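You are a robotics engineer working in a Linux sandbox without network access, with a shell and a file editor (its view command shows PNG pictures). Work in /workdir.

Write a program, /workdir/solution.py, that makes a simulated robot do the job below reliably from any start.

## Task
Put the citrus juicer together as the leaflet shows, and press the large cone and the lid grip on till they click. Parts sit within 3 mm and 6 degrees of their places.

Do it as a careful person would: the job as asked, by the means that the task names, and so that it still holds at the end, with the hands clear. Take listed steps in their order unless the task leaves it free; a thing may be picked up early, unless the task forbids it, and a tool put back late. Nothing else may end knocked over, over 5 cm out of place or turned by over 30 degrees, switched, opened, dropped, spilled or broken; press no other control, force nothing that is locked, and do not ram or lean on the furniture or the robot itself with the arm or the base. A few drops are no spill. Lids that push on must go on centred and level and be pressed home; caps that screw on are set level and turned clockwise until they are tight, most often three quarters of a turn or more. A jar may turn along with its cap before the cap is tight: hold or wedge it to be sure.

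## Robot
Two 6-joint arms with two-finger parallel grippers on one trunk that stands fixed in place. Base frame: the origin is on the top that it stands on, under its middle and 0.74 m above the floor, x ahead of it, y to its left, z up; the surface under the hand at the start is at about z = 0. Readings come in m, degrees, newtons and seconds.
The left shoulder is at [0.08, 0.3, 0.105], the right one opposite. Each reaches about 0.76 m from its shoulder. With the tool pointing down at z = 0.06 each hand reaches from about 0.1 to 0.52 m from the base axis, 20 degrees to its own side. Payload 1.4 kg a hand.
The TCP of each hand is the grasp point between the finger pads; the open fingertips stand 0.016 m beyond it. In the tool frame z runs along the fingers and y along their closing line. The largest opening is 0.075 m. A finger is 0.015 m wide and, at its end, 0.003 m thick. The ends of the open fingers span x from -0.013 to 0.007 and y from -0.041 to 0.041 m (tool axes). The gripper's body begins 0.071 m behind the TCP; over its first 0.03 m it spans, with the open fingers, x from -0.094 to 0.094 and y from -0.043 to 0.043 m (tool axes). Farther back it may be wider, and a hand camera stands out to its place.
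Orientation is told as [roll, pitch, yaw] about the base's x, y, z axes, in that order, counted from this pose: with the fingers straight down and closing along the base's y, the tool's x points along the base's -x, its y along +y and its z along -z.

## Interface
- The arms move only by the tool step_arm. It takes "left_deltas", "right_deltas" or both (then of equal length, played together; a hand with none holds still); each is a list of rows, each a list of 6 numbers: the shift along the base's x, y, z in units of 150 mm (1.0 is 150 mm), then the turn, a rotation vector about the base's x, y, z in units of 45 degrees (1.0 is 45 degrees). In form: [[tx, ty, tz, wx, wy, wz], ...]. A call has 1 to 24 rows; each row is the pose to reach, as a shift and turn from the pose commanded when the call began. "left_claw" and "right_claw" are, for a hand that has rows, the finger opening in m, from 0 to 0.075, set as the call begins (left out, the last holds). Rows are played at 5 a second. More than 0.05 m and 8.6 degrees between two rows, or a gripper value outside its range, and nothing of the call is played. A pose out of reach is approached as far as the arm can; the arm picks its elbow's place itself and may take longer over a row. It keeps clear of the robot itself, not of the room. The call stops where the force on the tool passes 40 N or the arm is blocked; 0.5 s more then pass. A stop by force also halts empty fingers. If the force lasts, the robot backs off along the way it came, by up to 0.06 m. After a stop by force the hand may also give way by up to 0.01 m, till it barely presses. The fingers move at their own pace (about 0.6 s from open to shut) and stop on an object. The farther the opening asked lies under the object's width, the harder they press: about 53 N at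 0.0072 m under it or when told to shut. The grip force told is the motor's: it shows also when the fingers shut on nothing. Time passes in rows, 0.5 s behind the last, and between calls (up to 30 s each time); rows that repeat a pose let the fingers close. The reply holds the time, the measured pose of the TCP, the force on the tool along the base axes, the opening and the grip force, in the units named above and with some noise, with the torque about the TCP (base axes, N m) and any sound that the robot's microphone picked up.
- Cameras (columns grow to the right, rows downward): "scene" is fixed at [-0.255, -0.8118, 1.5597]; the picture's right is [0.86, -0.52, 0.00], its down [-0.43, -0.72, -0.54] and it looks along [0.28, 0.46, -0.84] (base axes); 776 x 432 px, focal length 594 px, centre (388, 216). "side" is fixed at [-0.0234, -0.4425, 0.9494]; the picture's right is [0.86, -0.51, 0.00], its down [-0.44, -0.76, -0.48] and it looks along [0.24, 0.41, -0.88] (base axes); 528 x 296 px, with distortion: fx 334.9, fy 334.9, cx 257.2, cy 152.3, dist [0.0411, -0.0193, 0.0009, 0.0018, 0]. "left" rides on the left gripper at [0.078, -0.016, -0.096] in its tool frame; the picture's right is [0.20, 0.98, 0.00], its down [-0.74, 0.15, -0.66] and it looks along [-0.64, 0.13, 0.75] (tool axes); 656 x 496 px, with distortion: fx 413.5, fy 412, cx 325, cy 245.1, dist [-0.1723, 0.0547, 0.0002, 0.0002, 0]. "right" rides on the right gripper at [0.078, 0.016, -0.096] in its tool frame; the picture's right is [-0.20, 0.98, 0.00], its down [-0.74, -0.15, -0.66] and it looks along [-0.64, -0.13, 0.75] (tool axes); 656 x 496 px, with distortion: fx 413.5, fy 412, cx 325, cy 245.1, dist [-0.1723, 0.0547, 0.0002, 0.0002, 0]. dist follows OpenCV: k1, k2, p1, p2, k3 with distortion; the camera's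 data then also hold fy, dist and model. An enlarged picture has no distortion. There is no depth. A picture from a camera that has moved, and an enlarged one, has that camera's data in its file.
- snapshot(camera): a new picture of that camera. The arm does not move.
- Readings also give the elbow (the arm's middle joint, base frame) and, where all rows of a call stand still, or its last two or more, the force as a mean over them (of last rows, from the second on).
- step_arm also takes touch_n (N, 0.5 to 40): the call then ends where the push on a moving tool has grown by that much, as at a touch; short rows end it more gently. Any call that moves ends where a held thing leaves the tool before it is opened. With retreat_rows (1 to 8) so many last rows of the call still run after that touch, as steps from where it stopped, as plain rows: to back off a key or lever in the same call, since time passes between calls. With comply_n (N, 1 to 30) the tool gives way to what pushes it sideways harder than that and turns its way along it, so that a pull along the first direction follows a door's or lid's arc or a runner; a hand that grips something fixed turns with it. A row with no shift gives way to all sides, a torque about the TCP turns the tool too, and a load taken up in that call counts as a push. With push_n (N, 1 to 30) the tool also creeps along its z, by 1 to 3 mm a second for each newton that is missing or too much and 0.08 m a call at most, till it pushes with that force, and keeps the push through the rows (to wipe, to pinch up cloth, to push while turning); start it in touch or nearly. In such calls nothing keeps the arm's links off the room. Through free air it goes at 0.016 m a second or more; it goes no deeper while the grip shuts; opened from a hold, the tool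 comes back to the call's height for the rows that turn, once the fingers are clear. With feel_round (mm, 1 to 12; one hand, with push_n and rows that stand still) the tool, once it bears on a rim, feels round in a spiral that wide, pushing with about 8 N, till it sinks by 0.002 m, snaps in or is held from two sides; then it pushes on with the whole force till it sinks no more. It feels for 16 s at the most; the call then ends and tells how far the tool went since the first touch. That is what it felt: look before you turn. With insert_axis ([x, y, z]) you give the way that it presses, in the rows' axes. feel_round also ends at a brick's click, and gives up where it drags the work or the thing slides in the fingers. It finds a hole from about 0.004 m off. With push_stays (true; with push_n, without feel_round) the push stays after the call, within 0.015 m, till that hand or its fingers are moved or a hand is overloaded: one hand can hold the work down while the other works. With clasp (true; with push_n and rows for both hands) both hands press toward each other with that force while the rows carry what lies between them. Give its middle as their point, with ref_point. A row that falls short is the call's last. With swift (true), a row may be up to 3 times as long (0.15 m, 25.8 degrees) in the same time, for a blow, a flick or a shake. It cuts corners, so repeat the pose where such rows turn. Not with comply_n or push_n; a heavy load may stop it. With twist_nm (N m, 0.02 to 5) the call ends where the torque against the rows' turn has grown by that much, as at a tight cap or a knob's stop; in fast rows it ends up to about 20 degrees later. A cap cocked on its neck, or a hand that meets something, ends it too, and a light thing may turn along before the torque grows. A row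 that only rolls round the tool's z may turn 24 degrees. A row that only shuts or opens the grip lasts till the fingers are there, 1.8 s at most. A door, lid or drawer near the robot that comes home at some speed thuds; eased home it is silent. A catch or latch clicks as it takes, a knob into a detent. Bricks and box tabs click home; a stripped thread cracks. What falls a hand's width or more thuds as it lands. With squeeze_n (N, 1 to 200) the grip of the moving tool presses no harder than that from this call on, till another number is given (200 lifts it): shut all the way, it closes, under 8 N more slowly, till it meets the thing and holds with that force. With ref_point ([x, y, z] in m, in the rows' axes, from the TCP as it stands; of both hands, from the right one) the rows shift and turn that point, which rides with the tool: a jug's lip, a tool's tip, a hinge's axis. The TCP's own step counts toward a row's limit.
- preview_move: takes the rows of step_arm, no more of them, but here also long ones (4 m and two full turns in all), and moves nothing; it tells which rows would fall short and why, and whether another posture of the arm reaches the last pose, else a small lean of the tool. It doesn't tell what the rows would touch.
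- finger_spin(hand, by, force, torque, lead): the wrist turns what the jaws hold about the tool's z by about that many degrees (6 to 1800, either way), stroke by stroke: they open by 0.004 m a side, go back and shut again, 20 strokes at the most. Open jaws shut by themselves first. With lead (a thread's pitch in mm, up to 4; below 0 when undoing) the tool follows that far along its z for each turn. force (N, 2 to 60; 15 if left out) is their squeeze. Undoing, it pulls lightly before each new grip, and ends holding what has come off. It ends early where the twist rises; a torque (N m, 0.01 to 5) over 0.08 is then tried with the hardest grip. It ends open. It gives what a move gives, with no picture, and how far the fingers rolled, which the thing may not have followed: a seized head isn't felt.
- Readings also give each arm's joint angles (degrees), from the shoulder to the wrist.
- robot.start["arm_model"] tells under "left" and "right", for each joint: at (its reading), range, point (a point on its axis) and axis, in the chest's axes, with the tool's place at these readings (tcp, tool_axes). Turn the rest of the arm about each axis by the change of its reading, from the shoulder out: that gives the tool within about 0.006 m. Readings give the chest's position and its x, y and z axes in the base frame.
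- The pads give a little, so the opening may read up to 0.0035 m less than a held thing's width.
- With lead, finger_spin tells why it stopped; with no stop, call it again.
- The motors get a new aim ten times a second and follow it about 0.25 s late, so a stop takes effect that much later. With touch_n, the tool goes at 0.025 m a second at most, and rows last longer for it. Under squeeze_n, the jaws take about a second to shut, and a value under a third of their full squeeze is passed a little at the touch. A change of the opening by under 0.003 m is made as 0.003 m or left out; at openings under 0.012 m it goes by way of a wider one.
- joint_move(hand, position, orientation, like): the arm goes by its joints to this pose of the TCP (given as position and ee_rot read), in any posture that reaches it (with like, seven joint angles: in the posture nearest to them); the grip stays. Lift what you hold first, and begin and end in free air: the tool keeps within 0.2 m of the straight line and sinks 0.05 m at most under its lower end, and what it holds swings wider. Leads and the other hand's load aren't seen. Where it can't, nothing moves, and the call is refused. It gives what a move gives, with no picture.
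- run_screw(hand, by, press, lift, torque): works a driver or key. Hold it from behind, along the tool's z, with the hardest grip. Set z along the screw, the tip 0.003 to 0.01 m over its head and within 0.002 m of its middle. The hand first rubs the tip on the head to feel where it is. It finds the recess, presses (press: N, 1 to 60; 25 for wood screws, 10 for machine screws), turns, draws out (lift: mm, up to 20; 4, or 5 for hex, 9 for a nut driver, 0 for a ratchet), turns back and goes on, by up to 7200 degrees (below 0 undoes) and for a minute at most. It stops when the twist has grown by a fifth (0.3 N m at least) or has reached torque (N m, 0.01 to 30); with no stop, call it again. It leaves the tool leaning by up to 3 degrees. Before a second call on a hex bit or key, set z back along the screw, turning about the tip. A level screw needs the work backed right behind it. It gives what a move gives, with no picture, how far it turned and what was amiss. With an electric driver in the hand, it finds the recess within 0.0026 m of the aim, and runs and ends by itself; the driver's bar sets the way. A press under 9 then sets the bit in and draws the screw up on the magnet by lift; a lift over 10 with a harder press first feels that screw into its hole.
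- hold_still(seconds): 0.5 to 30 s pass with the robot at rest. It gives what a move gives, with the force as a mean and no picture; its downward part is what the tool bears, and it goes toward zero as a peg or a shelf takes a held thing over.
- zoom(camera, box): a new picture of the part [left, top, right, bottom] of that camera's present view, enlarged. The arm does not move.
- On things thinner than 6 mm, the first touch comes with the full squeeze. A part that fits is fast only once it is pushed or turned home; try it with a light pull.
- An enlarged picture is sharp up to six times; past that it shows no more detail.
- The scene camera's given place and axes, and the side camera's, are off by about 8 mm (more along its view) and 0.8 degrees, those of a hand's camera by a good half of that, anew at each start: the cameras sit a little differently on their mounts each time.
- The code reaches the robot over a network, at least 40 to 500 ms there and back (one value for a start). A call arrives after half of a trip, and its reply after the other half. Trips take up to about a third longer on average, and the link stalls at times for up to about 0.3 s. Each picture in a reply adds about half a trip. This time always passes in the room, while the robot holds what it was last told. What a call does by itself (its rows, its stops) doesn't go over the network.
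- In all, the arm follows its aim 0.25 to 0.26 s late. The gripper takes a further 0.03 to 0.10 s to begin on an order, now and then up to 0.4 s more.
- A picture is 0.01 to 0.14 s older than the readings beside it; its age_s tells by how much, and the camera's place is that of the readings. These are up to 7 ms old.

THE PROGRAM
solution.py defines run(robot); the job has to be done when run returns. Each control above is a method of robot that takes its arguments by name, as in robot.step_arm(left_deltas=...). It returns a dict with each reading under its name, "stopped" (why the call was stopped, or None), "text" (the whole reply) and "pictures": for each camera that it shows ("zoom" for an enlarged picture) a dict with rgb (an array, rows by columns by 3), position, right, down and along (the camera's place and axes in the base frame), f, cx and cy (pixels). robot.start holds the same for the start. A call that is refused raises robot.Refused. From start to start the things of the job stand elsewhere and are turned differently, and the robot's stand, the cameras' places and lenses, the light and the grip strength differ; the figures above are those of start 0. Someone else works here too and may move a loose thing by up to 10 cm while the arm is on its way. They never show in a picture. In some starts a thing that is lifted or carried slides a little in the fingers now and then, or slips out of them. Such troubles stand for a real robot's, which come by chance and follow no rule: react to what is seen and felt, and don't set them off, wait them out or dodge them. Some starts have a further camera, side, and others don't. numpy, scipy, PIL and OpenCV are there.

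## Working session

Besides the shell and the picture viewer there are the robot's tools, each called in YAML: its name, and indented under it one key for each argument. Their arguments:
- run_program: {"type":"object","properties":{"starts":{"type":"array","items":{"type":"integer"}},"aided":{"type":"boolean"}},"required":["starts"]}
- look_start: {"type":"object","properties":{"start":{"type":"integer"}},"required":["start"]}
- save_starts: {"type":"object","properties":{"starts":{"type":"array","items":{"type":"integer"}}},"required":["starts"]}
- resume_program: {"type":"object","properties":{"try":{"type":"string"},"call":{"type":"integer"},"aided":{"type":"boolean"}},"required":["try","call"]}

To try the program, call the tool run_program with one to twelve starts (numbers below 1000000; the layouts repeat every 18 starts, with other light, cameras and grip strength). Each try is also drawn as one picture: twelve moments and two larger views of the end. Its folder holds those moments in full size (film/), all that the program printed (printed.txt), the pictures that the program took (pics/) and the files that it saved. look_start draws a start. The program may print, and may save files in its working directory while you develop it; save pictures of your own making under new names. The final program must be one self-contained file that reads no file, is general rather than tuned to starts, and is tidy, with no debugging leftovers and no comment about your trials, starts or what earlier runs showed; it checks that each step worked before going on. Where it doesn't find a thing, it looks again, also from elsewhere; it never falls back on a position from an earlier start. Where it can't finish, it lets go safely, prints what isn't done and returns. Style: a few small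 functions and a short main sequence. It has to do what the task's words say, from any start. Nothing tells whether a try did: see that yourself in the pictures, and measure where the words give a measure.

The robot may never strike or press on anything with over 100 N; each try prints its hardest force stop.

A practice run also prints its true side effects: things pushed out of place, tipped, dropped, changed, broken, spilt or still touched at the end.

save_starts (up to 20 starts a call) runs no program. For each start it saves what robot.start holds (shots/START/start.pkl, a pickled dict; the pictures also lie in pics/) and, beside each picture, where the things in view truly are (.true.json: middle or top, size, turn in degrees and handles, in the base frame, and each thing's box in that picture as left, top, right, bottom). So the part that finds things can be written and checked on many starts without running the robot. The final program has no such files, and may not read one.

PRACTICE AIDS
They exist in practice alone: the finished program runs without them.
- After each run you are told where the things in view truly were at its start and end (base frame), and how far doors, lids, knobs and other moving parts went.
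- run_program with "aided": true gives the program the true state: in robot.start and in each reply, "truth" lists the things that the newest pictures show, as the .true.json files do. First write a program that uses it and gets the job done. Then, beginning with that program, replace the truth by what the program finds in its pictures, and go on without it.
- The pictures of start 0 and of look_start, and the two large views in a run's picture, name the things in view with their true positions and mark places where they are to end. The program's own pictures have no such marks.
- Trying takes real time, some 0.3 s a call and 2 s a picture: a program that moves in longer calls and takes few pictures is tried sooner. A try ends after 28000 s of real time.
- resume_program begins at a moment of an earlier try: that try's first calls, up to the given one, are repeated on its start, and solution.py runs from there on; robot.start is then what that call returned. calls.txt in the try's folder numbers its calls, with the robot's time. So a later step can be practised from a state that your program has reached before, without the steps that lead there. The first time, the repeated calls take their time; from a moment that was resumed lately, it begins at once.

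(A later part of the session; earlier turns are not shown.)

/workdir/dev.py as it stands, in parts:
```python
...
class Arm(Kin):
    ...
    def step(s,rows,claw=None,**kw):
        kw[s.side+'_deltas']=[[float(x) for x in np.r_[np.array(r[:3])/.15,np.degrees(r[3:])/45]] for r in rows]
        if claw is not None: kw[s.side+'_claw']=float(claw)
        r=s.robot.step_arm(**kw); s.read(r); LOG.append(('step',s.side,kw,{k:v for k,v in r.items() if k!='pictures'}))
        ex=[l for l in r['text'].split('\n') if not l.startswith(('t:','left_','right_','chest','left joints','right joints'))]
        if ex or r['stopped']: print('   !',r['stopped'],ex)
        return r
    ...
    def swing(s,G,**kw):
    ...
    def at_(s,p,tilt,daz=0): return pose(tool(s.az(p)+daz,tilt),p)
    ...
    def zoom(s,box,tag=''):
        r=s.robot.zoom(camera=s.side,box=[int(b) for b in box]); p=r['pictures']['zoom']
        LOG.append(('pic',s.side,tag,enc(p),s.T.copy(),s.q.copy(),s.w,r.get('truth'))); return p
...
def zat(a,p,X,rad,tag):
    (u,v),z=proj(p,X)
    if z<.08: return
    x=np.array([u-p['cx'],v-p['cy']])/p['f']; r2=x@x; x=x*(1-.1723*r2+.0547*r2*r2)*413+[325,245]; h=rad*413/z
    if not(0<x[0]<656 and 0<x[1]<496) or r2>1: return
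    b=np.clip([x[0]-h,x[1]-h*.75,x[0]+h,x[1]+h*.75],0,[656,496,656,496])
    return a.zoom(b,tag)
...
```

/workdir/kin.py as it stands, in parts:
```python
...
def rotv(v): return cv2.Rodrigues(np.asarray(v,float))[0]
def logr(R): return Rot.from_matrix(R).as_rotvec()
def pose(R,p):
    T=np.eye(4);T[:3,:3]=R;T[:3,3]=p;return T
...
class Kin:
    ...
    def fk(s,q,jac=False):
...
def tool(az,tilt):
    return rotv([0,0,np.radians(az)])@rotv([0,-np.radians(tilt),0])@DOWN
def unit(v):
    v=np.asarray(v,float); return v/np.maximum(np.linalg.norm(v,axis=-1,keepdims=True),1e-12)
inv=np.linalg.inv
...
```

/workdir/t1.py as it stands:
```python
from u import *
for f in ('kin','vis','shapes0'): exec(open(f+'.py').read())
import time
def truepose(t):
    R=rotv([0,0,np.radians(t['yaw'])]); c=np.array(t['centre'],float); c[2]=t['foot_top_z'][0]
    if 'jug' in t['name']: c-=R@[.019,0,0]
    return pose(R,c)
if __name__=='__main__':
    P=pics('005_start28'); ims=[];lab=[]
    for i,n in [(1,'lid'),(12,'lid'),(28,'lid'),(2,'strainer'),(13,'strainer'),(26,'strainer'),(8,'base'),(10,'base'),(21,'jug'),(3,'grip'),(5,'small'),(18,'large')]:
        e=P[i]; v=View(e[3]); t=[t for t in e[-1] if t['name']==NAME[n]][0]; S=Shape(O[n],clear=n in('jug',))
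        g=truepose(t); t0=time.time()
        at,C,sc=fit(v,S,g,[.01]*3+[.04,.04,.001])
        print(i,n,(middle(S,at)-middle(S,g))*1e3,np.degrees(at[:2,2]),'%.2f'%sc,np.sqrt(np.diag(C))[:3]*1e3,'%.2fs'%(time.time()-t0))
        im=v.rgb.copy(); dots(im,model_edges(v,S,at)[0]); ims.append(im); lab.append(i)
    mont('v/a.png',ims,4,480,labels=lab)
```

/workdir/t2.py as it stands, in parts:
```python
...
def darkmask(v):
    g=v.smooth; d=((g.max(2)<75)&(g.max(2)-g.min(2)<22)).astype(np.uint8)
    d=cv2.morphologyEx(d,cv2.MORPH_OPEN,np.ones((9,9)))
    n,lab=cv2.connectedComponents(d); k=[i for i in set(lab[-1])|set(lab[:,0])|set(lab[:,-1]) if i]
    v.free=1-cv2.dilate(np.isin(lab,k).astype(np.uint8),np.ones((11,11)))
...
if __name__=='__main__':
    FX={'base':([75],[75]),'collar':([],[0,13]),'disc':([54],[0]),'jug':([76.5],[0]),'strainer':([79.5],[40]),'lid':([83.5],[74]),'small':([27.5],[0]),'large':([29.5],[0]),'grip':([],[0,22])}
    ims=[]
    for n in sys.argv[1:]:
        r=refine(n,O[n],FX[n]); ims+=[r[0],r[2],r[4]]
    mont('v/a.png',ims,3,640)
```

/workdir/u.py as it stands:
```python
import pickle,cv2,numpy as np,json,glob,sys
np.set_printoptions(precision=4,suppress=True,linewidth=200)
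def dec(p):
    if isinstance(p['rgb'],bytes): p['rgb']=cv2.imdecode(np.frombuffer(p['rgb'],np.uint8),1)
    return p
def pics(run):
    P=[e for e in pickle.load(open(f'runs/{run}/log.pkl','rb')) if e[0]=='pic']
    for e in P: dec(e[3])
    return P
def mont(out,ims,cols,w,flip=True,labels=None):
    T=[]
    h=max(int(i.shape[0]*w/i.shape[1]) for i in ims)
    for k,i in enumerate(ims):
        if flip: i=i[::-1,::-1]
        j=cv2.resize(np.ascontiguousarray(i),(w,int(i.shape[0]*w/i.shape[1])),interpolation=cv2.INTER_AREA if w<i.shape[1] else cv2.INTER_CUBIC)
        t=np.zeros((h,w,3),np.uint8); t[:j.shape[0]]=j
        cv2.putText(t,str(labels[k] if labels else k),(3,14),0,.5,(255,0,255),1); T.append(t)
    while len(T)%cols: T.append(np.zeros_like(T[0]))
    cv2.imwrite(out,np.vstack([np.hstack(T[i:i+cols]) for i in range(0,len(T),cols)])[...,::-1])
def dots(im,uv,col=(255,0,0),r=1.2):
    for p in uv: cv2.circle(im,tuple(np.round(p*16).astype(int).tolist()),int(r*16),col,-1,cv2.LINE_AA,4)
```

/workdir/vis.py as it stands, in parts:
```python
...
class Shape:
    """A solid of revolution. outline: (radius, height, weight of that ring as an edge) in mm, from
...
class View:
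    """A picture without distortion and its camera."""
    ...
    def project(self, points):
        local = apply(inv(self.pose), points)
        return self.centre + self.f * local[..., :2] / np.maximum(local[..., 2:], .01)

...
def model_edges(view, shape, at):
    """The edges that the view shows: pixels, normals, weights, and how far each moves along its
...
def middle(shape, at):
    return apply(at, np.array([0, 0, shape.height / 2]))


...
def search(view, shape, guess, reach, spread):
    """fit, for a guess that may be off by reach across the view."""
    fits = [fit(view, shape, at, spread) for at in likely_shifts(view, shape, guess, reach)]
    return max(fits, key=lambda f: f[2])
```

View /workdir/v/a.png

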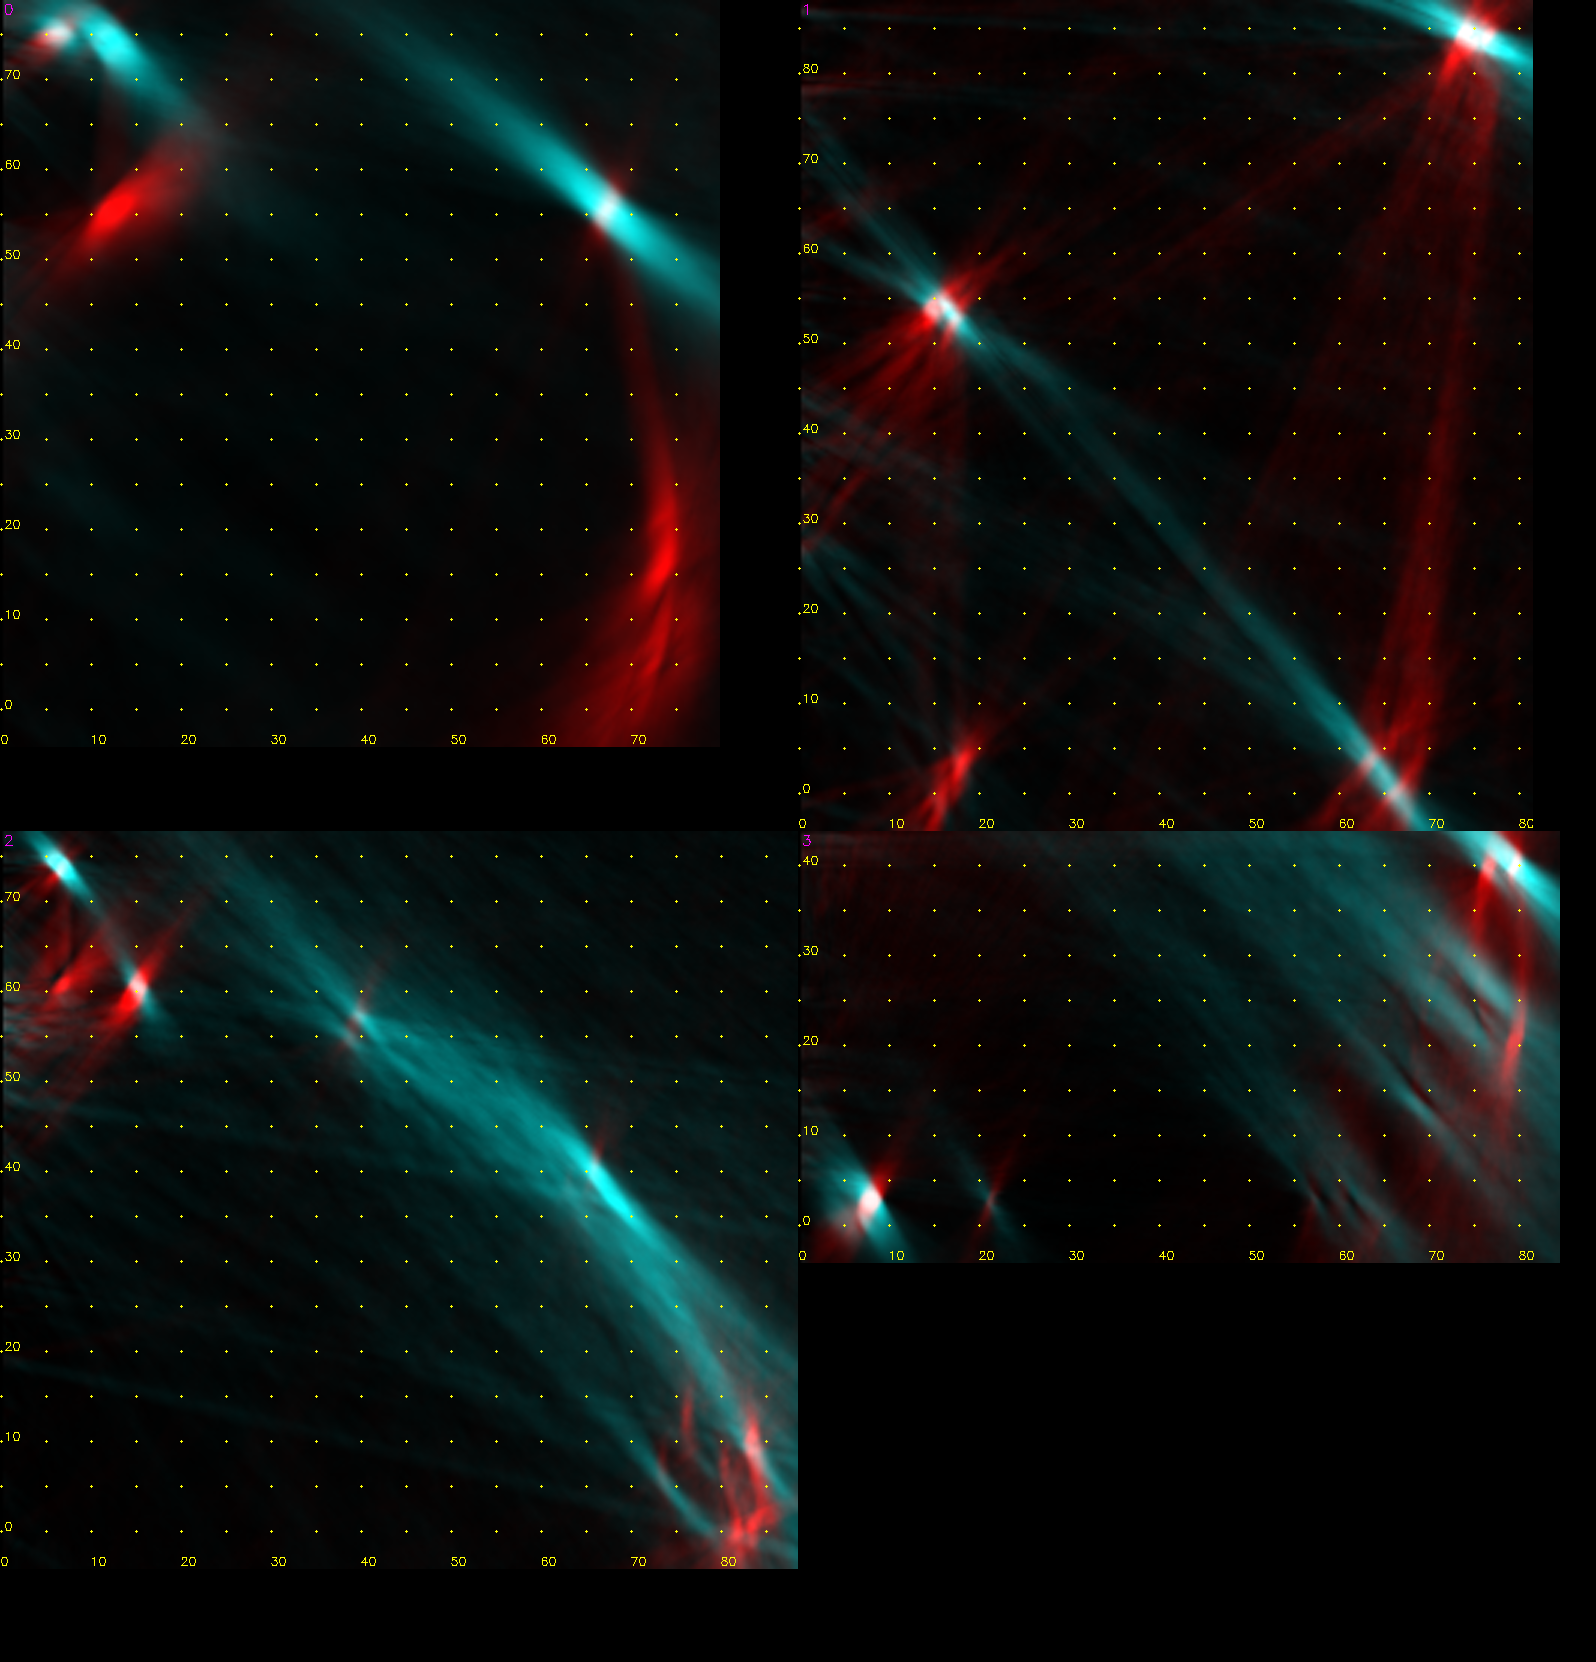

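```bash
cd /workdir; cat > shapes0.py <<'E'
O={
'base':[(0,0,0),(71.5,0,0),(72.3,3.5,1),(73.6,9.5,1),(75,18,0),(67.4,55.5,1),(12.5,55.5,1),(12.5,73.3,0),(11.3,75,.5),(0,75,0)],
'collar':[(0,0,0),(22.5,0,1),(22.5,13,1),(7.7,13,1),(7.7,9,1)],
'disc':[(0,0,0),(54,0,1),(54,3,1),(22,3,0),(15,5,.5),(15,17,1),(7.5,17,1),(7.5,0,0)],
'jug':[(14.5,0,.5),(66,0,1),(76.5,85,1),(74,85,1),(63.4,4,1),(17.1,4,.5),(17.1,54,1),(14.5,54,.5)],
'strainer':[(7.6,0,0),(61,0,1),(72,14,0),(72,22,0),(79.5,22,1),(79.5,40,1),(76.5,40,1),(76.5,26,.5),(69,25,0),(69,14,.5),(59,3,0),(7.6,3,1),(7.6,0,0)],
'lid':[(80.5,0,0),(83.5,0,1),(83.5,9,1),(76.5,10,.5),(66,40,.5),(39.5,57.5,.5),(15,58.5,0),(15,60.5,1),(6.7,60.5,.5),(6.7,74,1),(0,74,0)],
'small':[(0,0,0),(27.5,0,1),(27.5,3,1),(21.5,3,0),(21,11,0),(18.5,24,0),(10,40,0),(3,46,0),(0,46,0)],
'large':[(0,0,0),(29.5,0,1),(29.5,10,0),(26,27,0),(14,48,0),(2,58,0),(0,58,0)],
'grip':[(0,0,0),(12,0,1),(12,7,0),(14,8,1),(16.5,13,1),(16.5,22,1),(0,22,0)],
}
NAME={'base':'juicer motor base','shaft':'drive shaft','jug':'juice jug','collar':'green collar','strainer':'white strainer','disc':'pulp disc','small':'small cone','large':'large cone','lid':'juicer lid','grip':'lid grip'}
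E
sed -i "s/'jug':(\[76.5\],\[0\])/'jug':([76.5],[0])/; s/ims+=\[r\[0\],r\[2\],r\[4\]\]/ims+=[r[0],r[3]]/; s/mont('v\/a.png',ims,3,640)/mont('v\/a.png',ims,5,380)/" t2.py
python3 t2.py base strainer jug lid collar disc small large grip | cut -c1-420
```

```text
base [(0.0, -0.1, 0.0), (72.8, -0.1, 0.0), (73.5, 3.7, 1.0), (73.8, 6.7, 1.0), (75.0, 19.0, 0.0), (68.7, 55.3, 1.0), (12.7, 55.4, 1.0), (12.8, 73.4, 0.0), (11.6, 75.0, 0.5), (0.0, 75.0, 0.0)]
    [0.81 0.8  0.81 0.85 0.87 0.83 0.82 0.84 0.81 0.85 0.83 0.86 0.84 0.86 0.87 0.86 0.87 0.85 0.81 0.84 0.8  0.81 0.84 0.88 0.85 0.81 0.83 0.79 0.88 0.88 0.87 0.87 0.82 0.85 0.84 0.81 0.85 0.88 0.85
 0.82 0.32 0.83 0.42 0.47 0.88 0.78 0.86 0.8  0.83 0.84 0.82 0.86 0.86 0.91 0.87 0.89 0.87 0.86 0.85 0.89 0.85 0.89 0.82 0.86 0.93 0.92 0.92 0.92 0.85 0.89 0.89 0.92 0.85 0.87 0.92]
strainer [(7.6, -0.2, 0.0), (61.4, -0.2, 1.0), (72.0, 14.0, 0.0), (72.0, 20.4, 0.0), (79.5, 20.4, 1.0), (79.5, 40.0, 1.0), (76.5, 40.0, 1.0), (76.5, 26.4, 0.5), (68.9, 25.0, 0.0), (68.9, 13.0, 0.5), (59.0, 2.8, 0.0), (7.6, 2.8, 1.0), (7.6, 0.0, 0.0)]
    [0.71 0.48 0.79 0.84 0.84 0.84 0.82 0.84 0.82 0.86]
jug [(15.3, -0.0, 0.5), (66.1, 0.0, 1.0), (76.5, 84.5, 1.0), (74.1, 84.5, 1.0), (63.6, 3.8, 1.0), (17.2, 3.8, 0.5), (17.2, 53.6, 1.0), (14.4, 53.6, 0.5)]
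    [0.53 0.57 0.48 0.55 0.55 0.54 0.51 0.48]
lid [(80.5, 0.3, 0.0), (83.5, 0.3, 1.0), (83.5, 10.1, 1.0), (76.4, 12.9, 0.5), (66.2, 40.5, 0.5), (40.0, 57.6, 0.5), (15.1, 58.5, 0.0), (15.1, 60.8, 1.0), (6.7, 60.8, 0.5), (6.7, 74.0, 1.0), (-0.0, 74.0, 0.0)]
    [0.6  0.67 0.75 0.61 0.75 0.48 0.76 0.77 0.8 ]
collar [(-0.0, 0.0, 0.0), (22.9, 0.0, 1.0), (22.9, 13.0, 1.0), (8.0, 13.0, 1.0), (8.0, 8.4, 1.0)]
    [0.91 0.42 0.83 0.93 0.94 0.94 0.95]
disc [(-0.0, 0.0, 0.0), (54.0, 0.0, 1.0), (54.0, 2.4, 1.0), (22.0, 2.4, 0.0), (16.0, 2.8, 0.5), (16.0, 16.5, 1.0), (7.7, 16.5, 1.0), (7.7, -0.0, 0.0)]
    [0.92 0.85 0.85 0.86 0.85 0.9  0.88]
small [(-0.0, 0.0, 0.0), (27.5, 0.0, 1.0), (27.5, 2.5, 1.0), (21.5, 2.5, 0.0), (21.4, 11.5, 0.0), (19.0, 24.4, 0.0), (10.7, 39.6, 0.0), (3.3, 46.2, 0.0), (0.0, 46.2, 0.0)]
    [0.8  0.78 0.75 0.5  0.54 0.82 0.87]
large [(-0.0, -0.0, 0.0), (29.5, -0.0, 1.0), (29.5, 11.2, 0.0), (25.8, 27.7, 0.0), (15.5, 47.3, 0.0), (2.8, 58.4, 0.0), (0.0, 58.4, 0.0)]
    [0.89 0.89 0.92 0.87 0.84 0.94 0.91]
grip [(0.0, 0.0, 0.0), (12.2, 0.0, 1.0), (12.2, 7.0, 0.0), (13.3, 7.1, 1.0), (16.8, 11.8, 1.0), (16.8, 22.0, 1.0), (0.0, 22.0, 0.0)]
    [0.32 0.87 0.84 0.89 0.84 0.88 0.87]
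```

View /workdir/v/a.png

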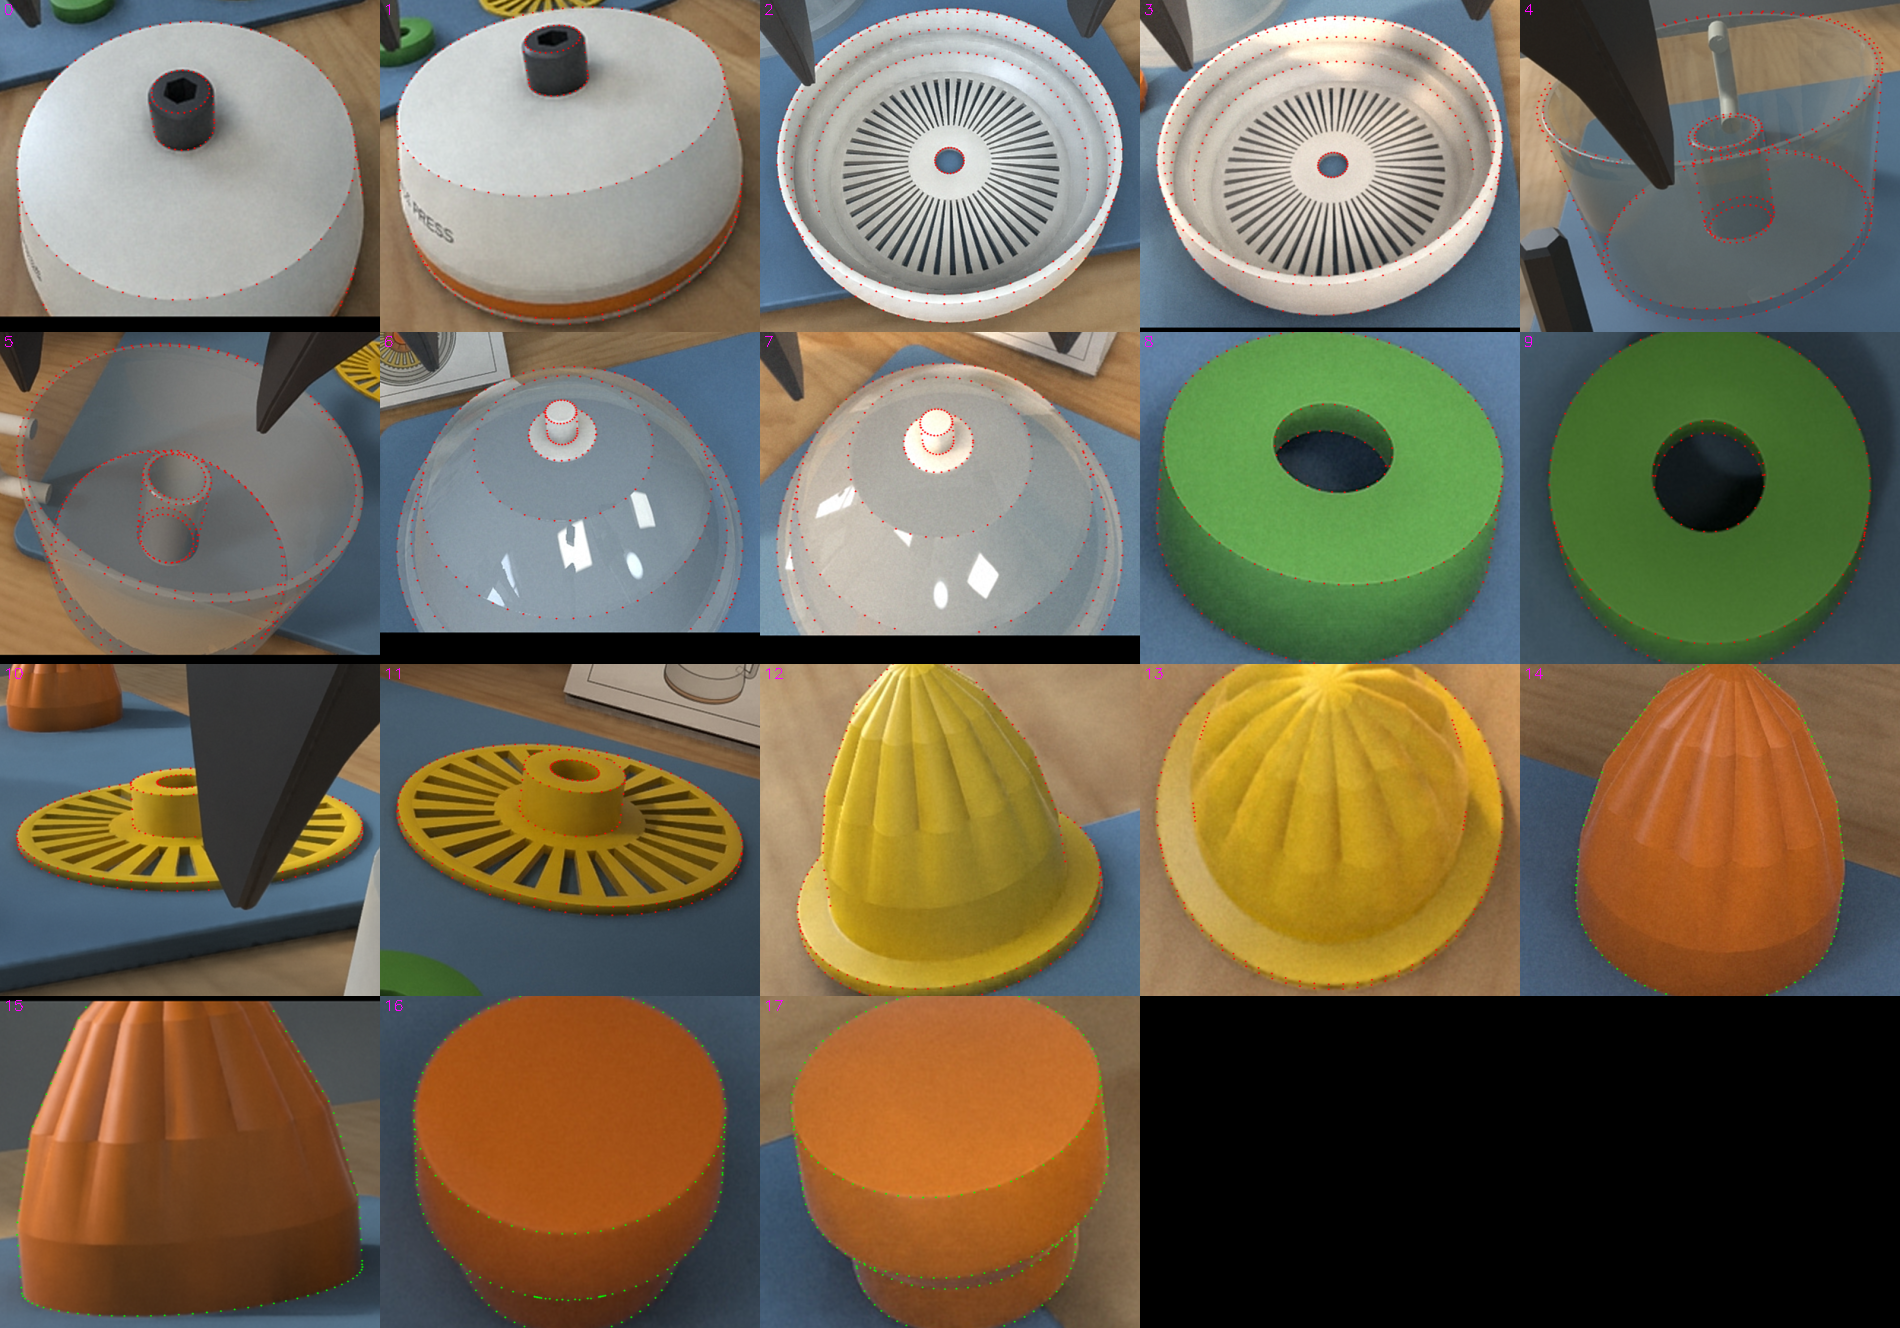

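```bash
cd /workdir; cat > shapes0.py <<'E'
O={
'base':[(0,0,0),(72.5,0,0),(73,3,1),(74,10,1),(75,19,0),(68,55.3,1),(12.6,55.3,1),(12.6,73.4,0),(11.5,75,.5),(0,75,0)],
'collar':[(0,0,0),(22.5,0,1),(22.5,12.8,1),(7.85,12.8,1),(7.85,8.3,1)],
'disc':[(0,0,0),(54,0,1),(54,2.4,1),(16,2.6,.5),(16,16.5,1),(7.7,16.5,1),(7.7,0,0)],
'jug':[(14.4,0,.3),(66.1,0,1),(76.5,84.5,1),(74.1,84.5,1),(63.6,3.8,1),(17.2,3.8,.5),(17.2,53.6,1),(14.4,53.6,.5)],
'strainer':[(7.6,0,0),(61.4,0,1),(72,14,0),(72,20.4,0),(79.5,20.4,1),(79.5,40,1),(76.5,40,1),(76.5,26.4,.5),(68.9,25,0),(68.9,13,.5),(59,2.8,0),(7.6,2.8,1),(7.6,0,0)],
'lid':[(80.5,0,0),(83.5,0.3,1),(83.5,10.1,1),(76.4,12.9,.5),(66.2,40.5,.5),(40,57.6,.5),(15.1,58.5,0),(15.1,60.8,1),(6.7,60.8,.5),(6.7,74,1),(0,74,0)],
'small':[(0,0,0),(27.5,0,1),(27.5,2.5,1),(21.5,2.5,.3),(21.4,11.5,0),(19,24.4,0),(10.7,39.6,0),(3.3,46.2,0),(0,46.2,0)],
'large':[(0,0,0),(29.5,0,1),(29.5,11.2,.3),(25.8,27.7,0),(15.5,47.3,0),(2.8,58.4,0),(0,58.4,0)],
'grip':[(0,0,0),(12.1,0,1),(12.1,7,0),(13.2,7,.5),(16.6,11.7,1),(16.6,21.8,1),(0,21.8,0)],
}
NAME={'base':'juicer motor base','shaft':'drive shaft','jug':'juice jug','collar':'green collar','strainer':'white strainer','disc':'pulp disc','small':'small cone','large':'large cone','lid':'juicer lid','grip':'lid grip'}
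E
cat > t4.py <<'E'
from t2 import *
from scipy.optimize import least_squares
SH={n:Shape(O[n],clear=n=='jug') for n in O}; RN={v:k for k,v in NAME.items()}
def campose(e,skip=()):
    v=View(e[3]); darkmask(v); c0=v.pose.copy(); obs=[]
    for t in e[-1]:
        n=RN.get(t['name'])
        if n not in SH or t['tilt'] or n in skip: continue
        S=SH[n]; g=truepose(t); uv=v.project(middle(S,g)); d=np.linalg.norm(middle(S,g)-c0[:3,3])
        if (uv<0).any() or (uv>v.size).any() or d>.6: continue
        at,C,sc=search(v,S,g,.13*d,[.006]*3+[.05,.05,.001]); ne=len(model_edges(v,S,at)[0])
        if sc>(.5 if n in('jug','lid') else .68) and ne>30: obs.append((n,g,at,C))
    if len(obs)<2: return None
    def res(x):
        E=pose(rotv(x[3:]),c0[:3,3]+x[:3]-rotv(x[3:])@c0[:3,3]); r=[x[:3]/.02,x[3:]/.1]
        for n,g,at,C in obs:
            a=E@at; ray=unit(middle(SH[n],g)-c0[:3,3]); d=np.r_[middle(SH[n],a)-middle(SH[n],g),np.cross(g[:3,2],a[:3,2])]
            CC=C+np.diag([3e-4**2]*3+[.003**2]*3); CC[:3,:3]+=np.outer(ray,ray)*(.003 if n=='base' else .0012)**2
            r.append(np.linalg.solve(np.linalg.cholesky(CC),d))
        return np.concatenate(r)
    s=least_squares(res,np.zeros(6),loss='cauchy',f_scale=1.5); s=least_squares(res,least_squares(res,np.zeros(6),loss='soft_l1').x,loss='cauchy',f_scale=1.5); x=s.x
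    E=pose(rotv(x[3:]),c0[:3,3]+x[:3]-rotv(x[3:])@c0[:3,3])
    dep={n:(middle(SH[n],E@at)-middle(SH[n],g))@unit(middle(SH[n],g)-c0[:3,3])/np.linalg.norm(middle(SH[n],g)-c0[:3,3]) for n,g,at,C in obs}
    return dict(side=e[1],T=e[4],q=e[5],cam=c0,E=E,cov=inv(s.jac.T@s.jac),n=len(obs),cost=s.cost,dep=dep)
if __name__=='__main__':
    out={}
    for run in sys.argv[1:]:
        out[run]=[r for r in (campose(e) for e in pics(run) if abs(e[3]['f']-359)<3) if r]
    pickle.dump(out,open('cal.pkl','wb'))
    for r in out[sys.argv[1]]:
        Dt=inv(r['T'])@r['E']@r['T']
        print(r['side'][0],np.degrees(r['q']).round(0),r['n'],'%4.1f'%r['cost'],'tool',(Dt[:3,3]*1e3).round(1),np.degrees(logr(Dt[:3,:3])).round(1),'world',((r['E']@r['T']-r['T'])[:3,3]*1e3).round(1),np.degrees(logr(r['E'][:3,:3])).round(1))
    for n in SH: d=[r['dep'][n] for R in out.values() for r in R if n in r['dep'] and r['n']>2]; print(n,len(d),(np.percentile(d,[25,50,75])*100).round(2))
E
python3 t4.py 006_start12 006_start15 006_start7 005_start28
```

```text
l [ 44. -12. 103.  81. 107.  70.] 3  1.1 tool [ 3.5  8.5 -5.6] [-1.9  1.3 -2.8] world [-8.5  5.4  3.9] [0.1 1.7 3.2]
l [38. -8. 99. 84. 98. 42.] 5  6.0 tool [ 8.6  7.7 -4.7] [-0.9  1.6 -3.4] world [-9.8  6.8  3.6] [0.2 1.5 3.6]
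l [ 14. -17. 113.  65.  68. -46.] 2  1.4 tool [13.4 -0.9 -4.6] [ 1.7  1.3 -4.6] world [-7.  12.1 -2.6] [-0.4  3.9  3.2]
l [ 96. -18. 117.  85. 133.  96.] 2  2.4 tool [ 9.  15.1  0.1] [-1.5 -0.6 -1.6] world [-6.1 15.3 -6.3] [ 0.  -0.6  2.2]
l [ 26.  11.  84.  69. 110.  47.] 2  0.8 tool [ 8.8  6.  -3.6] [-1.   1.8 -2.6] world [-11.1   1.7  -0.3] [-0.9  1.5  2.9]
l [ 31.  16.  80.  72. 112.  62.] 2  0.9 tool [ 5.   7.9 -2.3] [-1.4  1.5 -2.7] world [-9.   3.5 -0.2] [-0.7  1.4  3. ]
l [  1. -10. 112.  42.  93.   3.] 2  1.6 tool [13.  -0.4 -5. ] [ 0.   2.2 -3.7] world [-13.4  -1.1  -3.4] [-2.3  2.   3.1]
l [-13. -15. 107.  84.  77. -74.] 4  4.0 tool [ 8.8 -1.  -4.7] [ 2.3 -0.3 -4.5] world [-5.5  8.   2.6] [-1.8  2.7  3.9]
l [ 43.  -5.  93.  68.  84. -14.] 2  1.7 tool [16.4  3.9 -2.9] [ 0.7  2.5 -3.8] world [-5.1 15.8 -4.1] [1.  3.2 3.2]
l [ 47.  20.  64.  85.  86. -12.] 2  2.1 tool [15.5  4.7 -4.9] [ 0.5  2.6 -3.9] world [-4.4 16.3  1.4] [1.6 2.6 3.7]
l [ 62.  19.  70.  83. 108.  60.] 3  2.9 tool [ 7.8 11.7 -0.8] [-2.   1.5 -2.8] world [-7.6 11.7 -1.7] [0.9 1.4 3.4]
l [ 46.  18.  75.  72.  84. -19.] 2  1.9 tool [16.2  3.4 -5.7] [ 1.   2.9 -3.7] world [-4.  17.   1.2] [1.9 3.  3.3]
l [ 77.  -4. 106.  59. 129.  60.] 4  4.1 tool [12.  13.5  0.1] [-1.7  1.3 -1.5] world [-6.2 14.9 -7.9] [0.5 1.2 2.3]
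l [ 63.  20.  65.  86. 114.  72.] 3  2.6 tool [ 7.7 10.9 -0.9] [-1.9  0.7 -2.3] world [-9.2  9.3 -2.6] [0.6 0.9 2.8]
l [ 52.  21.  70.  76. 103.  44.] 4  3.8 tool [ 9.7 10.3 -3.3] [-1.4  2.  -2.9] world [-9.  11.4  0.2] [0.7 1.9 3.2]
l [ 44.  19.  75.  72.  82. -29.] 3  4.9 tool [16.1  1.2 -3.5] [ 1.2  2.6 -3.8] world [-3.2 16.2 -1.1] [1.9 2.8 3.3]
l [ 43.   4.  94.  58.  82. -20.] 2  1.5 tool [16.9  2.7 -5.3] [ 1.1  2.9 -3.5] world [-5.  17.  -2.5] [1.5 3.5 2.8]
r [  0. -22. 114.  53.  75. -22.] 2  2.1 tool [ 0.8  3.3 -1.5] [-0.6  1.3  3.2] world [-2.9  2.3  0.7] [ 1.6  2.2 -2.2]
r [ 12.  24.  67.  80.  82. -37.] 3  3.4 tool [ 0.8  2.1 -1.8] [-1.6  0.8  3. ] world [-2.3  0.5  1.7] [ 0.8  2.2 -2.6]
r [ 18.  -6. 104.  73.  90.   3.] 4  4.6 tool [ 0.   1.3 -1.2] [-0.2  1.2  2.6] world [-0.5  1.2  1.2] [ 0.3  1.3 -2.5]
r [ 28. -23. 110.  74.  99.  24.] 4  4.5 tool [0.6 0.4 0.2] [0.6 1.  2.2] world [-0.5  0.4 -0.4] [ 0.2  1.  -2.3]
r [-29. -22. 114.  76.  75. -52.] 2  2.2 tool [-2.3  8.4 -0.9] [-1.5 -0.4  3. ] world [-1.8  8.5  1.5] [ 2.3  0.6 -2.3]
r [ 72. -11. 106.  85.  90. -54.] 3  4.0 tool [ 7.2  7.2 -1.2] [-1.9  0.3  2.6] world [ -1.6 -10.1   1.3] [-1.4  1.4 -2.6]
r [ 70.  -7. 105.  84.  91. -26.] 2  1.0 tool [ 6.9  3.2 -2.8] [-1.5  1.2  1.9] world [-2.4 -7.   3.3] [-1.4  1.3 -1.9]
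r [ 36.  -7. 107.  53.  74. -29.] 3  1.4 tool [ 4.9  1.6 -0.2] [-0.8  1.2  3. ] world [-3.  -3.5 -2.3] [-0.3  2.5 -2.1]
r [ 45.  18.  74.  74.  84. -28.] 3  1.7 tool [ 5.4  1.1 -0. ] [-1.   1.2  2.8] world [-2.5 -4.6 -1.4] [-0.6  1.9 -2.4]
r [ 42.  21.  72.  78.  78. -57.] 3  1.0 tool [3.  6.  1.5] [-1.5  0.6  2.8] world [-5.4 -3.5 -2.3] [-0.9  2.  -2.3]
r [ 67.  19.  78.  76. 124.  78.] 2  2.9 tool [-4.3 -5.2  6.9] [1.9 0.1 0.9] world [ 6.  -6.8 -3.1] [-1.   0.4 -1.8]
r [ 58.  -4. 104.  52. 107.  31.] 4  5.0 tool [ 3.  -3.6  2.3] [1.  1.3 1.4] world [ 0.2 -3.7 -3.6] [-0.6  1.2 -1.7]
r [ 45.  26.  61.  87.  83. -54.] 3  0.8 tool [3.2 6.  1.5] [-1.4  0.7  2.6] world [-5.5 -3.8 -2. ] [-1.   1.6 -2.3]
r [ 37.  -1. 101.  57.  73. -32.] 3  1.4 tool [ 4.8  2.2 -0.8] [-0.9  1.   3.1] world [-3.5 -3.7 -1.5] [-0.3  2.5 -2.3]
r [ 46.  26.  63.  83.  84. -37.] 3  1.7 tool [5.7 2.3 0.2] [-1.3  0.9  2.9] world [-3.  -5.2 -1.2] [-0.7  1.8 -2.7]
r [ 46.  16.  64.  88.  87. -13.] 4  2.5 tool [ 4.1  0.  -0.8] [-0.6  1.5  2.7] world [-2.2 -3.6 -0.1] [-0.7  1.9 -2.5]
r [ 71.  18.  75.  83. 125.  86.] 3  4.4 tool [-5.6 -4.6  7.2] [ 2.1 -0.3  1.1] world [ 7.2 -6.8 -2.7] [-1.1  0.  -2.1]
base 67 [-1.26 -1.02 -0.83]
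collar 41 [0.01 0.69 1.48]
disc 59 [-0.12  0.22  0.61]
jug 14 [-1.09 -0.34  0.22]
strainer 16 [0.07 0.24 0.65]
lid 44 [0.58 0.79 1.33]
small 13 [2.   2.61 2.84]
large 36 [0.64 1.11 2.09]
grip 10 [2.43 2.93 3.3 ]
```

```bash
cd /workdir; cat > t5.py <<'E'
from t1 import *
from scipy.optimize import least_squares
cal=pickle.load(open('cal.pkl','rb')); st=pickle.load(open('shots/0/start.pkl','rb'))
def grav(k,q):
    T,Jm,P=k.fk(q,True); A=Jm[3:].T
    coms=[((P[1]+P[2])/2,1.5,1),((P[2]+P[3])/2,1.,2),((P[3]+P[4])/2,.45,3),((P[4]+P[5])/2,.35,4),(T[:3,3]-.11*T[:3,2],.7,5)]
    return np.array([sum(np.cross(c-P[j],[0,0,-9.81*m])@A[j] for c,m,l in coms if l>=j) for j in range(6)])
for mode in ('offs','offs+grav','offs+grav+gain','offs+grav+base'):
  print(mode)
  for run in cal:
    if '005' in run: continue
    for side in ('left','right'):
        k=Kin(st,side); D=[r for r in cal[run] if r['side']==side]
        for r in D: r['g']=grav(k,r['q'])
        def errs(x):
            o=[]
            for r in D:
                dq=x[:6]+x[12:18]*r['g']+x[18:24]*(r['q']-k.at)
                B=pose(rotv(x[27:30]),x[24:27]+k.pt[0]-rotv(x[27:30])@k.pt[0])
                cam=B@k.fk(r['q']+dq)@inv(k.fk(r['q']))@r['cam']@pose(rotv(x[9:12]),x[6:9]); tr=r['E']@r['cam']
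                o.append(np.r_[cam[:3,3]-tr[:3,3],logr(cam[:3,:3]@tr[:3,:3].T)])
            return np.array(o)
        pr=np.r_[[.04]*6,[.004]*3,[.008]*3,[.005 if 'grav' in mode else 1e-7]*6,[.02 if 'gain' in mode else 1e-7]*6,[.004 if 'base' in mode else 1e-7]*3,[.01 if 'base' in mode else 1e-7]*3]
        W=[inv(np.linalg.cholesky(r['cov']+np.diag([3e-4**2]*3+[.001**2]*3))) for r in D]
        s=least_squares(lambda y:np.r_[np.concatenate([w@e for w,e in zip(W,errs(y*pr))]),y],np.zeros(30),loss='soft_l1'); x=s.x*pr; e=errs(x)
        print(' ',run[-7:],side[0],len(D),'cost %.0f'%s.cost,'rms',(np.sqrt((e[:,:3]**2).mean(0))*1e3).round(1),np.degrees(np.sqrt((e[:,3:]**2).mean(0))).round(2),'off',np.degrees(x[:6]).round(1),'he',(x[6:9]*1e3).round(1),np.degrees(x[9:12]).round(1),np.degrees(x[13:17]).round(2) if mode=='offs+grav' else (x[18:24]*100).round(1) if 'gain' in mode else '')
E
python3 t5.py
```

```text
offs
  start12 l 17 cost 155 rms [1.5 2.8 2.3] [0.32 0.42 0.24] off [-0.9  0.7  0.   1.8 -0.3  2.6] he [ 5.7  0.8 -8.2] [ 0.3 -0.1 -0.4] 
  start12 r 17 cost 118 rms [1.4 2.4 1.5] [0.18 0.35 0.25] off [-1.   0.9 -0.5  1.8 -0.4  1.7] he [2.1 0.8 0.9] [-0.7  0.3  0.2] 
  start15 l 20 cost 86 rms [2.1 1.2 1.9] [0.33 0.27 0.19] off [ 0.7 -0.1  0.6 -0.7  2.  -1.1] he [ 2.2  2.9 -6.3] [-0.1  0.4  0.3] 
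  start15 r 15 cost 242 rms [3.8 6.5 2.6] [0.5  0.23 0.52] off [ 0.9 -1.  -2.5 -1.3 -1.2 -2.1] he [  2.3 -16.3  -0. ] [ 0.  -0.1 -0.2] 
  _start7 l 20 cost 90 rms [2.3 1.3 2. ] [0.34 0.35 0.36] off [ 0.2 -0.1  0.2 -0.1 -0.1 -0.9] he [-1.2  4.2 12. ] [0.1 0.3 0.4] 
  _start7 r 16 cost 55 rms [1.1 1.  1.1] [0.15 0.24 0.19] off [-0.3  0.4 -0.2  1.   0.   0.6] he [ 2.3 -1.   1.2] [0.5 0.4 0.2] 
offs+grav
  start12 l 17 cost 149 rms [1.7 2.7 2.6] [0.29 0.41 0.23] off [-0.9  0.3 -0.8  1.7 -0.2  2.5] he [ 5.9  0.8 -8.4] [ 0.3 -0.2 -0.4] [0.07 0.16 0.36 0.8 ]
  start12 r 17 cost 114 rms [1.4 2.2 1.5] [0.22 0.32 0.26] off [-1.1  0.8 -3.3  2.3 -0.5  1.6] he [ 2.2 -0.6  2.3] [-0.7  0.2  0.2] [ 0.03  0.46 -0.06 -0.41]
  start15 l 20 cost 79 rms [2.  1.2 2. ] [0.35 0.25 0.19] off [ 0.7 -0.4 -0.7 -0.5  2.  -1.2] he [ 2.2  1.3 -5.2] [0.  0.5 0.3] [ 0.03  0.2   0.32 -0.26]
  start15 r 15 cost 207 rms [2.7 6.5 2.8] [0.59 0.29 0.44] off [ 0.6 -2.7 -0.3 -4.  -1.5 -2.2] he [ 4.2 -3.4 -5.3] [-0.2 -0.1 -0.3] [ 0.15  0.34 -1.31 -5.54]
  _start7 l 20 cost 76 rms [2.2 1.3 2.2] [0.34 0.33 0.35] off [ 0.2 -0.4 -1.1 -0.  -0.1 -0.9] he [-1.2  3.  12.7] [0.1 0.3 0.4] [ 0.06  0.21  0.51 -0.22]
  _start7 r 16 cost 47 rms [1.  0.8 1.2] [0.15 0.11 0.18] off [-0.3 -0.  -1.2  1.  -0.   0.6] he [ 2.1 -2.2  2.4] [0.5 0.4 0.2] [ 0.05  0.12  0.76 -0.23]
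offs+grav+gain
  start12 l 17 cost 131 rms [1.8 2.7 3. ] [0.31 0.46 0.45] off [-0.2  0.1 -0.3  2.1 -0.1  2.6] he [ 5.9 -0.2 -7.2] [-0.2 -0.3 -0.7] [-1.2 -1.6 -1.5 -2.  -2.5 -0.1]
  start12 r 17 cost 100 rms [1.3 1.9 1.5] [0.21 0.32 0.36] off [-0.7 -0.5 -1.6  1.8 -0.3  1.6] he [1.6 0.7 2. ] [-0.6  0.3  0.3] [-0.7 -1.9 -0.4 -0.3 -0.9 -0.6]
  start15 l 20 cost 68 rms [1.4 1.2 2.1] [0.35 0.25 0.18] off [ 1.  -1.  -0.4  0.1  2.1 -1. ] he [ 3.1 -0.6 -4. ] [-0.1  0.5  0.3] [-0.1 -0.3  1.1  0.1 -0.6 -0. ]
  start15 r 15 cost 105 rms [3.6 2.9 2.4] [0.36 0.31 0.71] off [-0.6 -3.9 -0.6 -1.1 -1.3 -1.9] he [ 4.8 -8.1 10.3] [-1.3 -0.2 -0.4] [ 4.5  0.4  0.8 -1.5 -4.4  3. ]
  _start7 l 20 cost 73 rms [2.1 1.3 2.2] [0.35 0.33 0.34] off [ 0.2 -0.4 -1.1  0.2 -0.1 -0.9] he [-1.2  2.5 12.8] [0.  0.3 0.4] [-0.1 -0.2  0.2 -0.1 -0.1  0.2]
  _start7 r 16 cost 44 rms [1.  0.8 1.1] [0.14 0.11 0.16] off [-0.3 -0.5 -1.9  0.8 -0.   0.6] he [ 2.  -2.2  2.2] [0.7 0.3 0.2] [-0.  -0.8 -0.2  0.7  0.4 -0.3]
offs+grav+base
  start12 l 17 cost 38 rms [0.9 1.6 1.5] [0.21 0.2  0.26] off [-0.   0.4 -0.1  1.5 -0.8  3.5] he [ 4.8  1.9 -9.8] [ 0.5 -0.1 -0.4] 
  start12 r 17 cost 43 rms [0.9 1.2 1.1] [0.09 0.24 0.27] off [-0.5 -0.1 -1.1  2.  -0.8  2.1] he [ 3.1  1.8 -0.6] [-0.5  0.1  0.1] 
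  start15 l 20 cost 36 rms [0.9 0.9 1.5] [0.14 0.18 0.18] off [ 0.5 -0.1 -0.6 -0.8  2.  -1.2] he [ 5.1  2.6 -4.6] [0.4 0.3 0.1] 
  start15 r 15 cost 38 rms [1.7 0.7 1.4] [0.19 0.19 0.33] off [-0.5  0.7 -0.5 -5.1 -1.7 -3. ] he [2.  4.6 3. ] [ 0.7  0.1 -0.1] 
  _start7 l 20 cost 43 rms [2.4 1.2 1.7] [0.21 0.34 0.35] off [-0.1 -0.1 -0.6 -0.1 -0.3 -1.1] he [-0.1  4.9 11.9] [0.3 0.1 0.1] 
  _start7 r 16 cost 33 rms [0.8 0.6 0.8] [0.1  0.12 0.16] off [-0.1 -0.3 -0.7  0.8 -0.2  0.9] he [ 3.  -3.5  2.2] [0.5 0.3 0.2] 
```

```bash
cd /workdir
cat > e5.py <<'E'
def main(robot):
    L,R=Arm(robot,'left'),Arm(robot,'right')
    for a,b,sg in ((L,R,1),(R,L,-1)):
        b.swing(b.at_([.3,-.4*sg,.25],35))
        a.swing(a.at_([.3,.45*sg,.3],65))
        for w in (.075,.05,.025,0,.075):
            a.step([np.zeros(6)]*5,claw=w); a.zoom([0,0,656,496],'w'); a.zoom([150,120,500,380],'wz')
    L.swing(pose(tool(0,20),[.3,.1,.2])); R.swing(pose(tool(90,45),[.3,-.03,.2])); R.step([np.zeros(6)]*3)
    p=R.zoom([0,0,656,496],'o'); zat(R,p,[.29,.1,.235],.08,'oz')
    L.swing(pose(tool(-90,10),[.3,.12,.2])); L.step([np.zeros(6)]*3); zat(R,p,[.3,.12,.235],.09,'oz')
E
cat kin.py dev.py e5.py > solution.py
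```

```text
(no output)
```

run_program:
  starts: [15]

```text
start 15: the program ran to its end; ended at 55 s after 43 calls; force stops 0; side effects: none; picture: runs/007_start15/film.png
truly, at the start (base frame, m): juicer motor base middle [0.384, 0.007, 0.038], turned -21.0 degrees; drive shaft middle [0.253, 0.173, 0.062], turned -87.0 degrees; juice jug middle [0.224, 0.389, 0.051], turned 97.0 degrees; green collar middle [0.332, 0.198, 0.015], turned 7.0 degrees; white strainer middle [0.294, -0.362, 0.028], turned -89.0 degrees; pulp disc middle [0.461, 0.216, 0.017], turned -87.0 degrees; small cone middle [0.106, -0.137, 0.023], turned -118.0 degrees; juicer lid middle [0.439, -0.214, 0.045], turned -89.0 degrees; large cone middle [0.499, 0.42, 0.037], turned 111.0 degrees; lid grip middle [0.452, -0.348, 0.019], turned 39.0 degrees; blue drying board middle [0.37, -0.286, 0.004], turned -89.0 degrees; blue drying board middle [0.365, 0.3, 0.017], turned -87.0 degrees; red napkin middle [0.308, -0.572, 0.021], its own corners [[0.313, -0.552, 0.001], [0.404, -0.596, 0.002], [0.371, -0.49, 0.001], [0.207, -0.534, 0.001]], 33% lying open; juicer leaflet middle [0.674, 0.064, 0.133], turned -89.0 degrees
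truly, at the end (base frame, m): juicer motor base middle [0.384, 0.007, 0.038], turned -21.0 degrees; drive shaft middle [0.253, 0.173, 0.062], turned -87.0 degrees; juice jug middle [0.224, 0.389, 0.051], turned 97.0 degrees; green collar middle [0.332, 0.198, 0.015], turned 7.0 degrees; white strainer middle [0.294, -0.362, 0.028], turned -89.0 degrees; pulp disc middle [0.461, 0.216, 0.017], turned -87.0 degrees; small cone middle [0.106, -0.137, 0.023], turned -118.0 degrees; juicer lid middle [0.439, -0.214, 0.045], turned -89.0 degrees; large cone middle [0.499, 0.42, 0.037], turned 111.0 degrees; lid grip middle [0.452, -0.348, 0.019], turned 39.0 degrees; blue drying board middle [0.365, 0.3, 0.017], turned -87.0 degrees; blue drying board middle [0.37, -0.286, 0.004], turned -89.0 degrees; juicer leaflet middle [0.674, 0.064, 0.133], turned -89.0 degrees
unreachable [0.3  0.12 0.2 ] 0.001294517094407022
```

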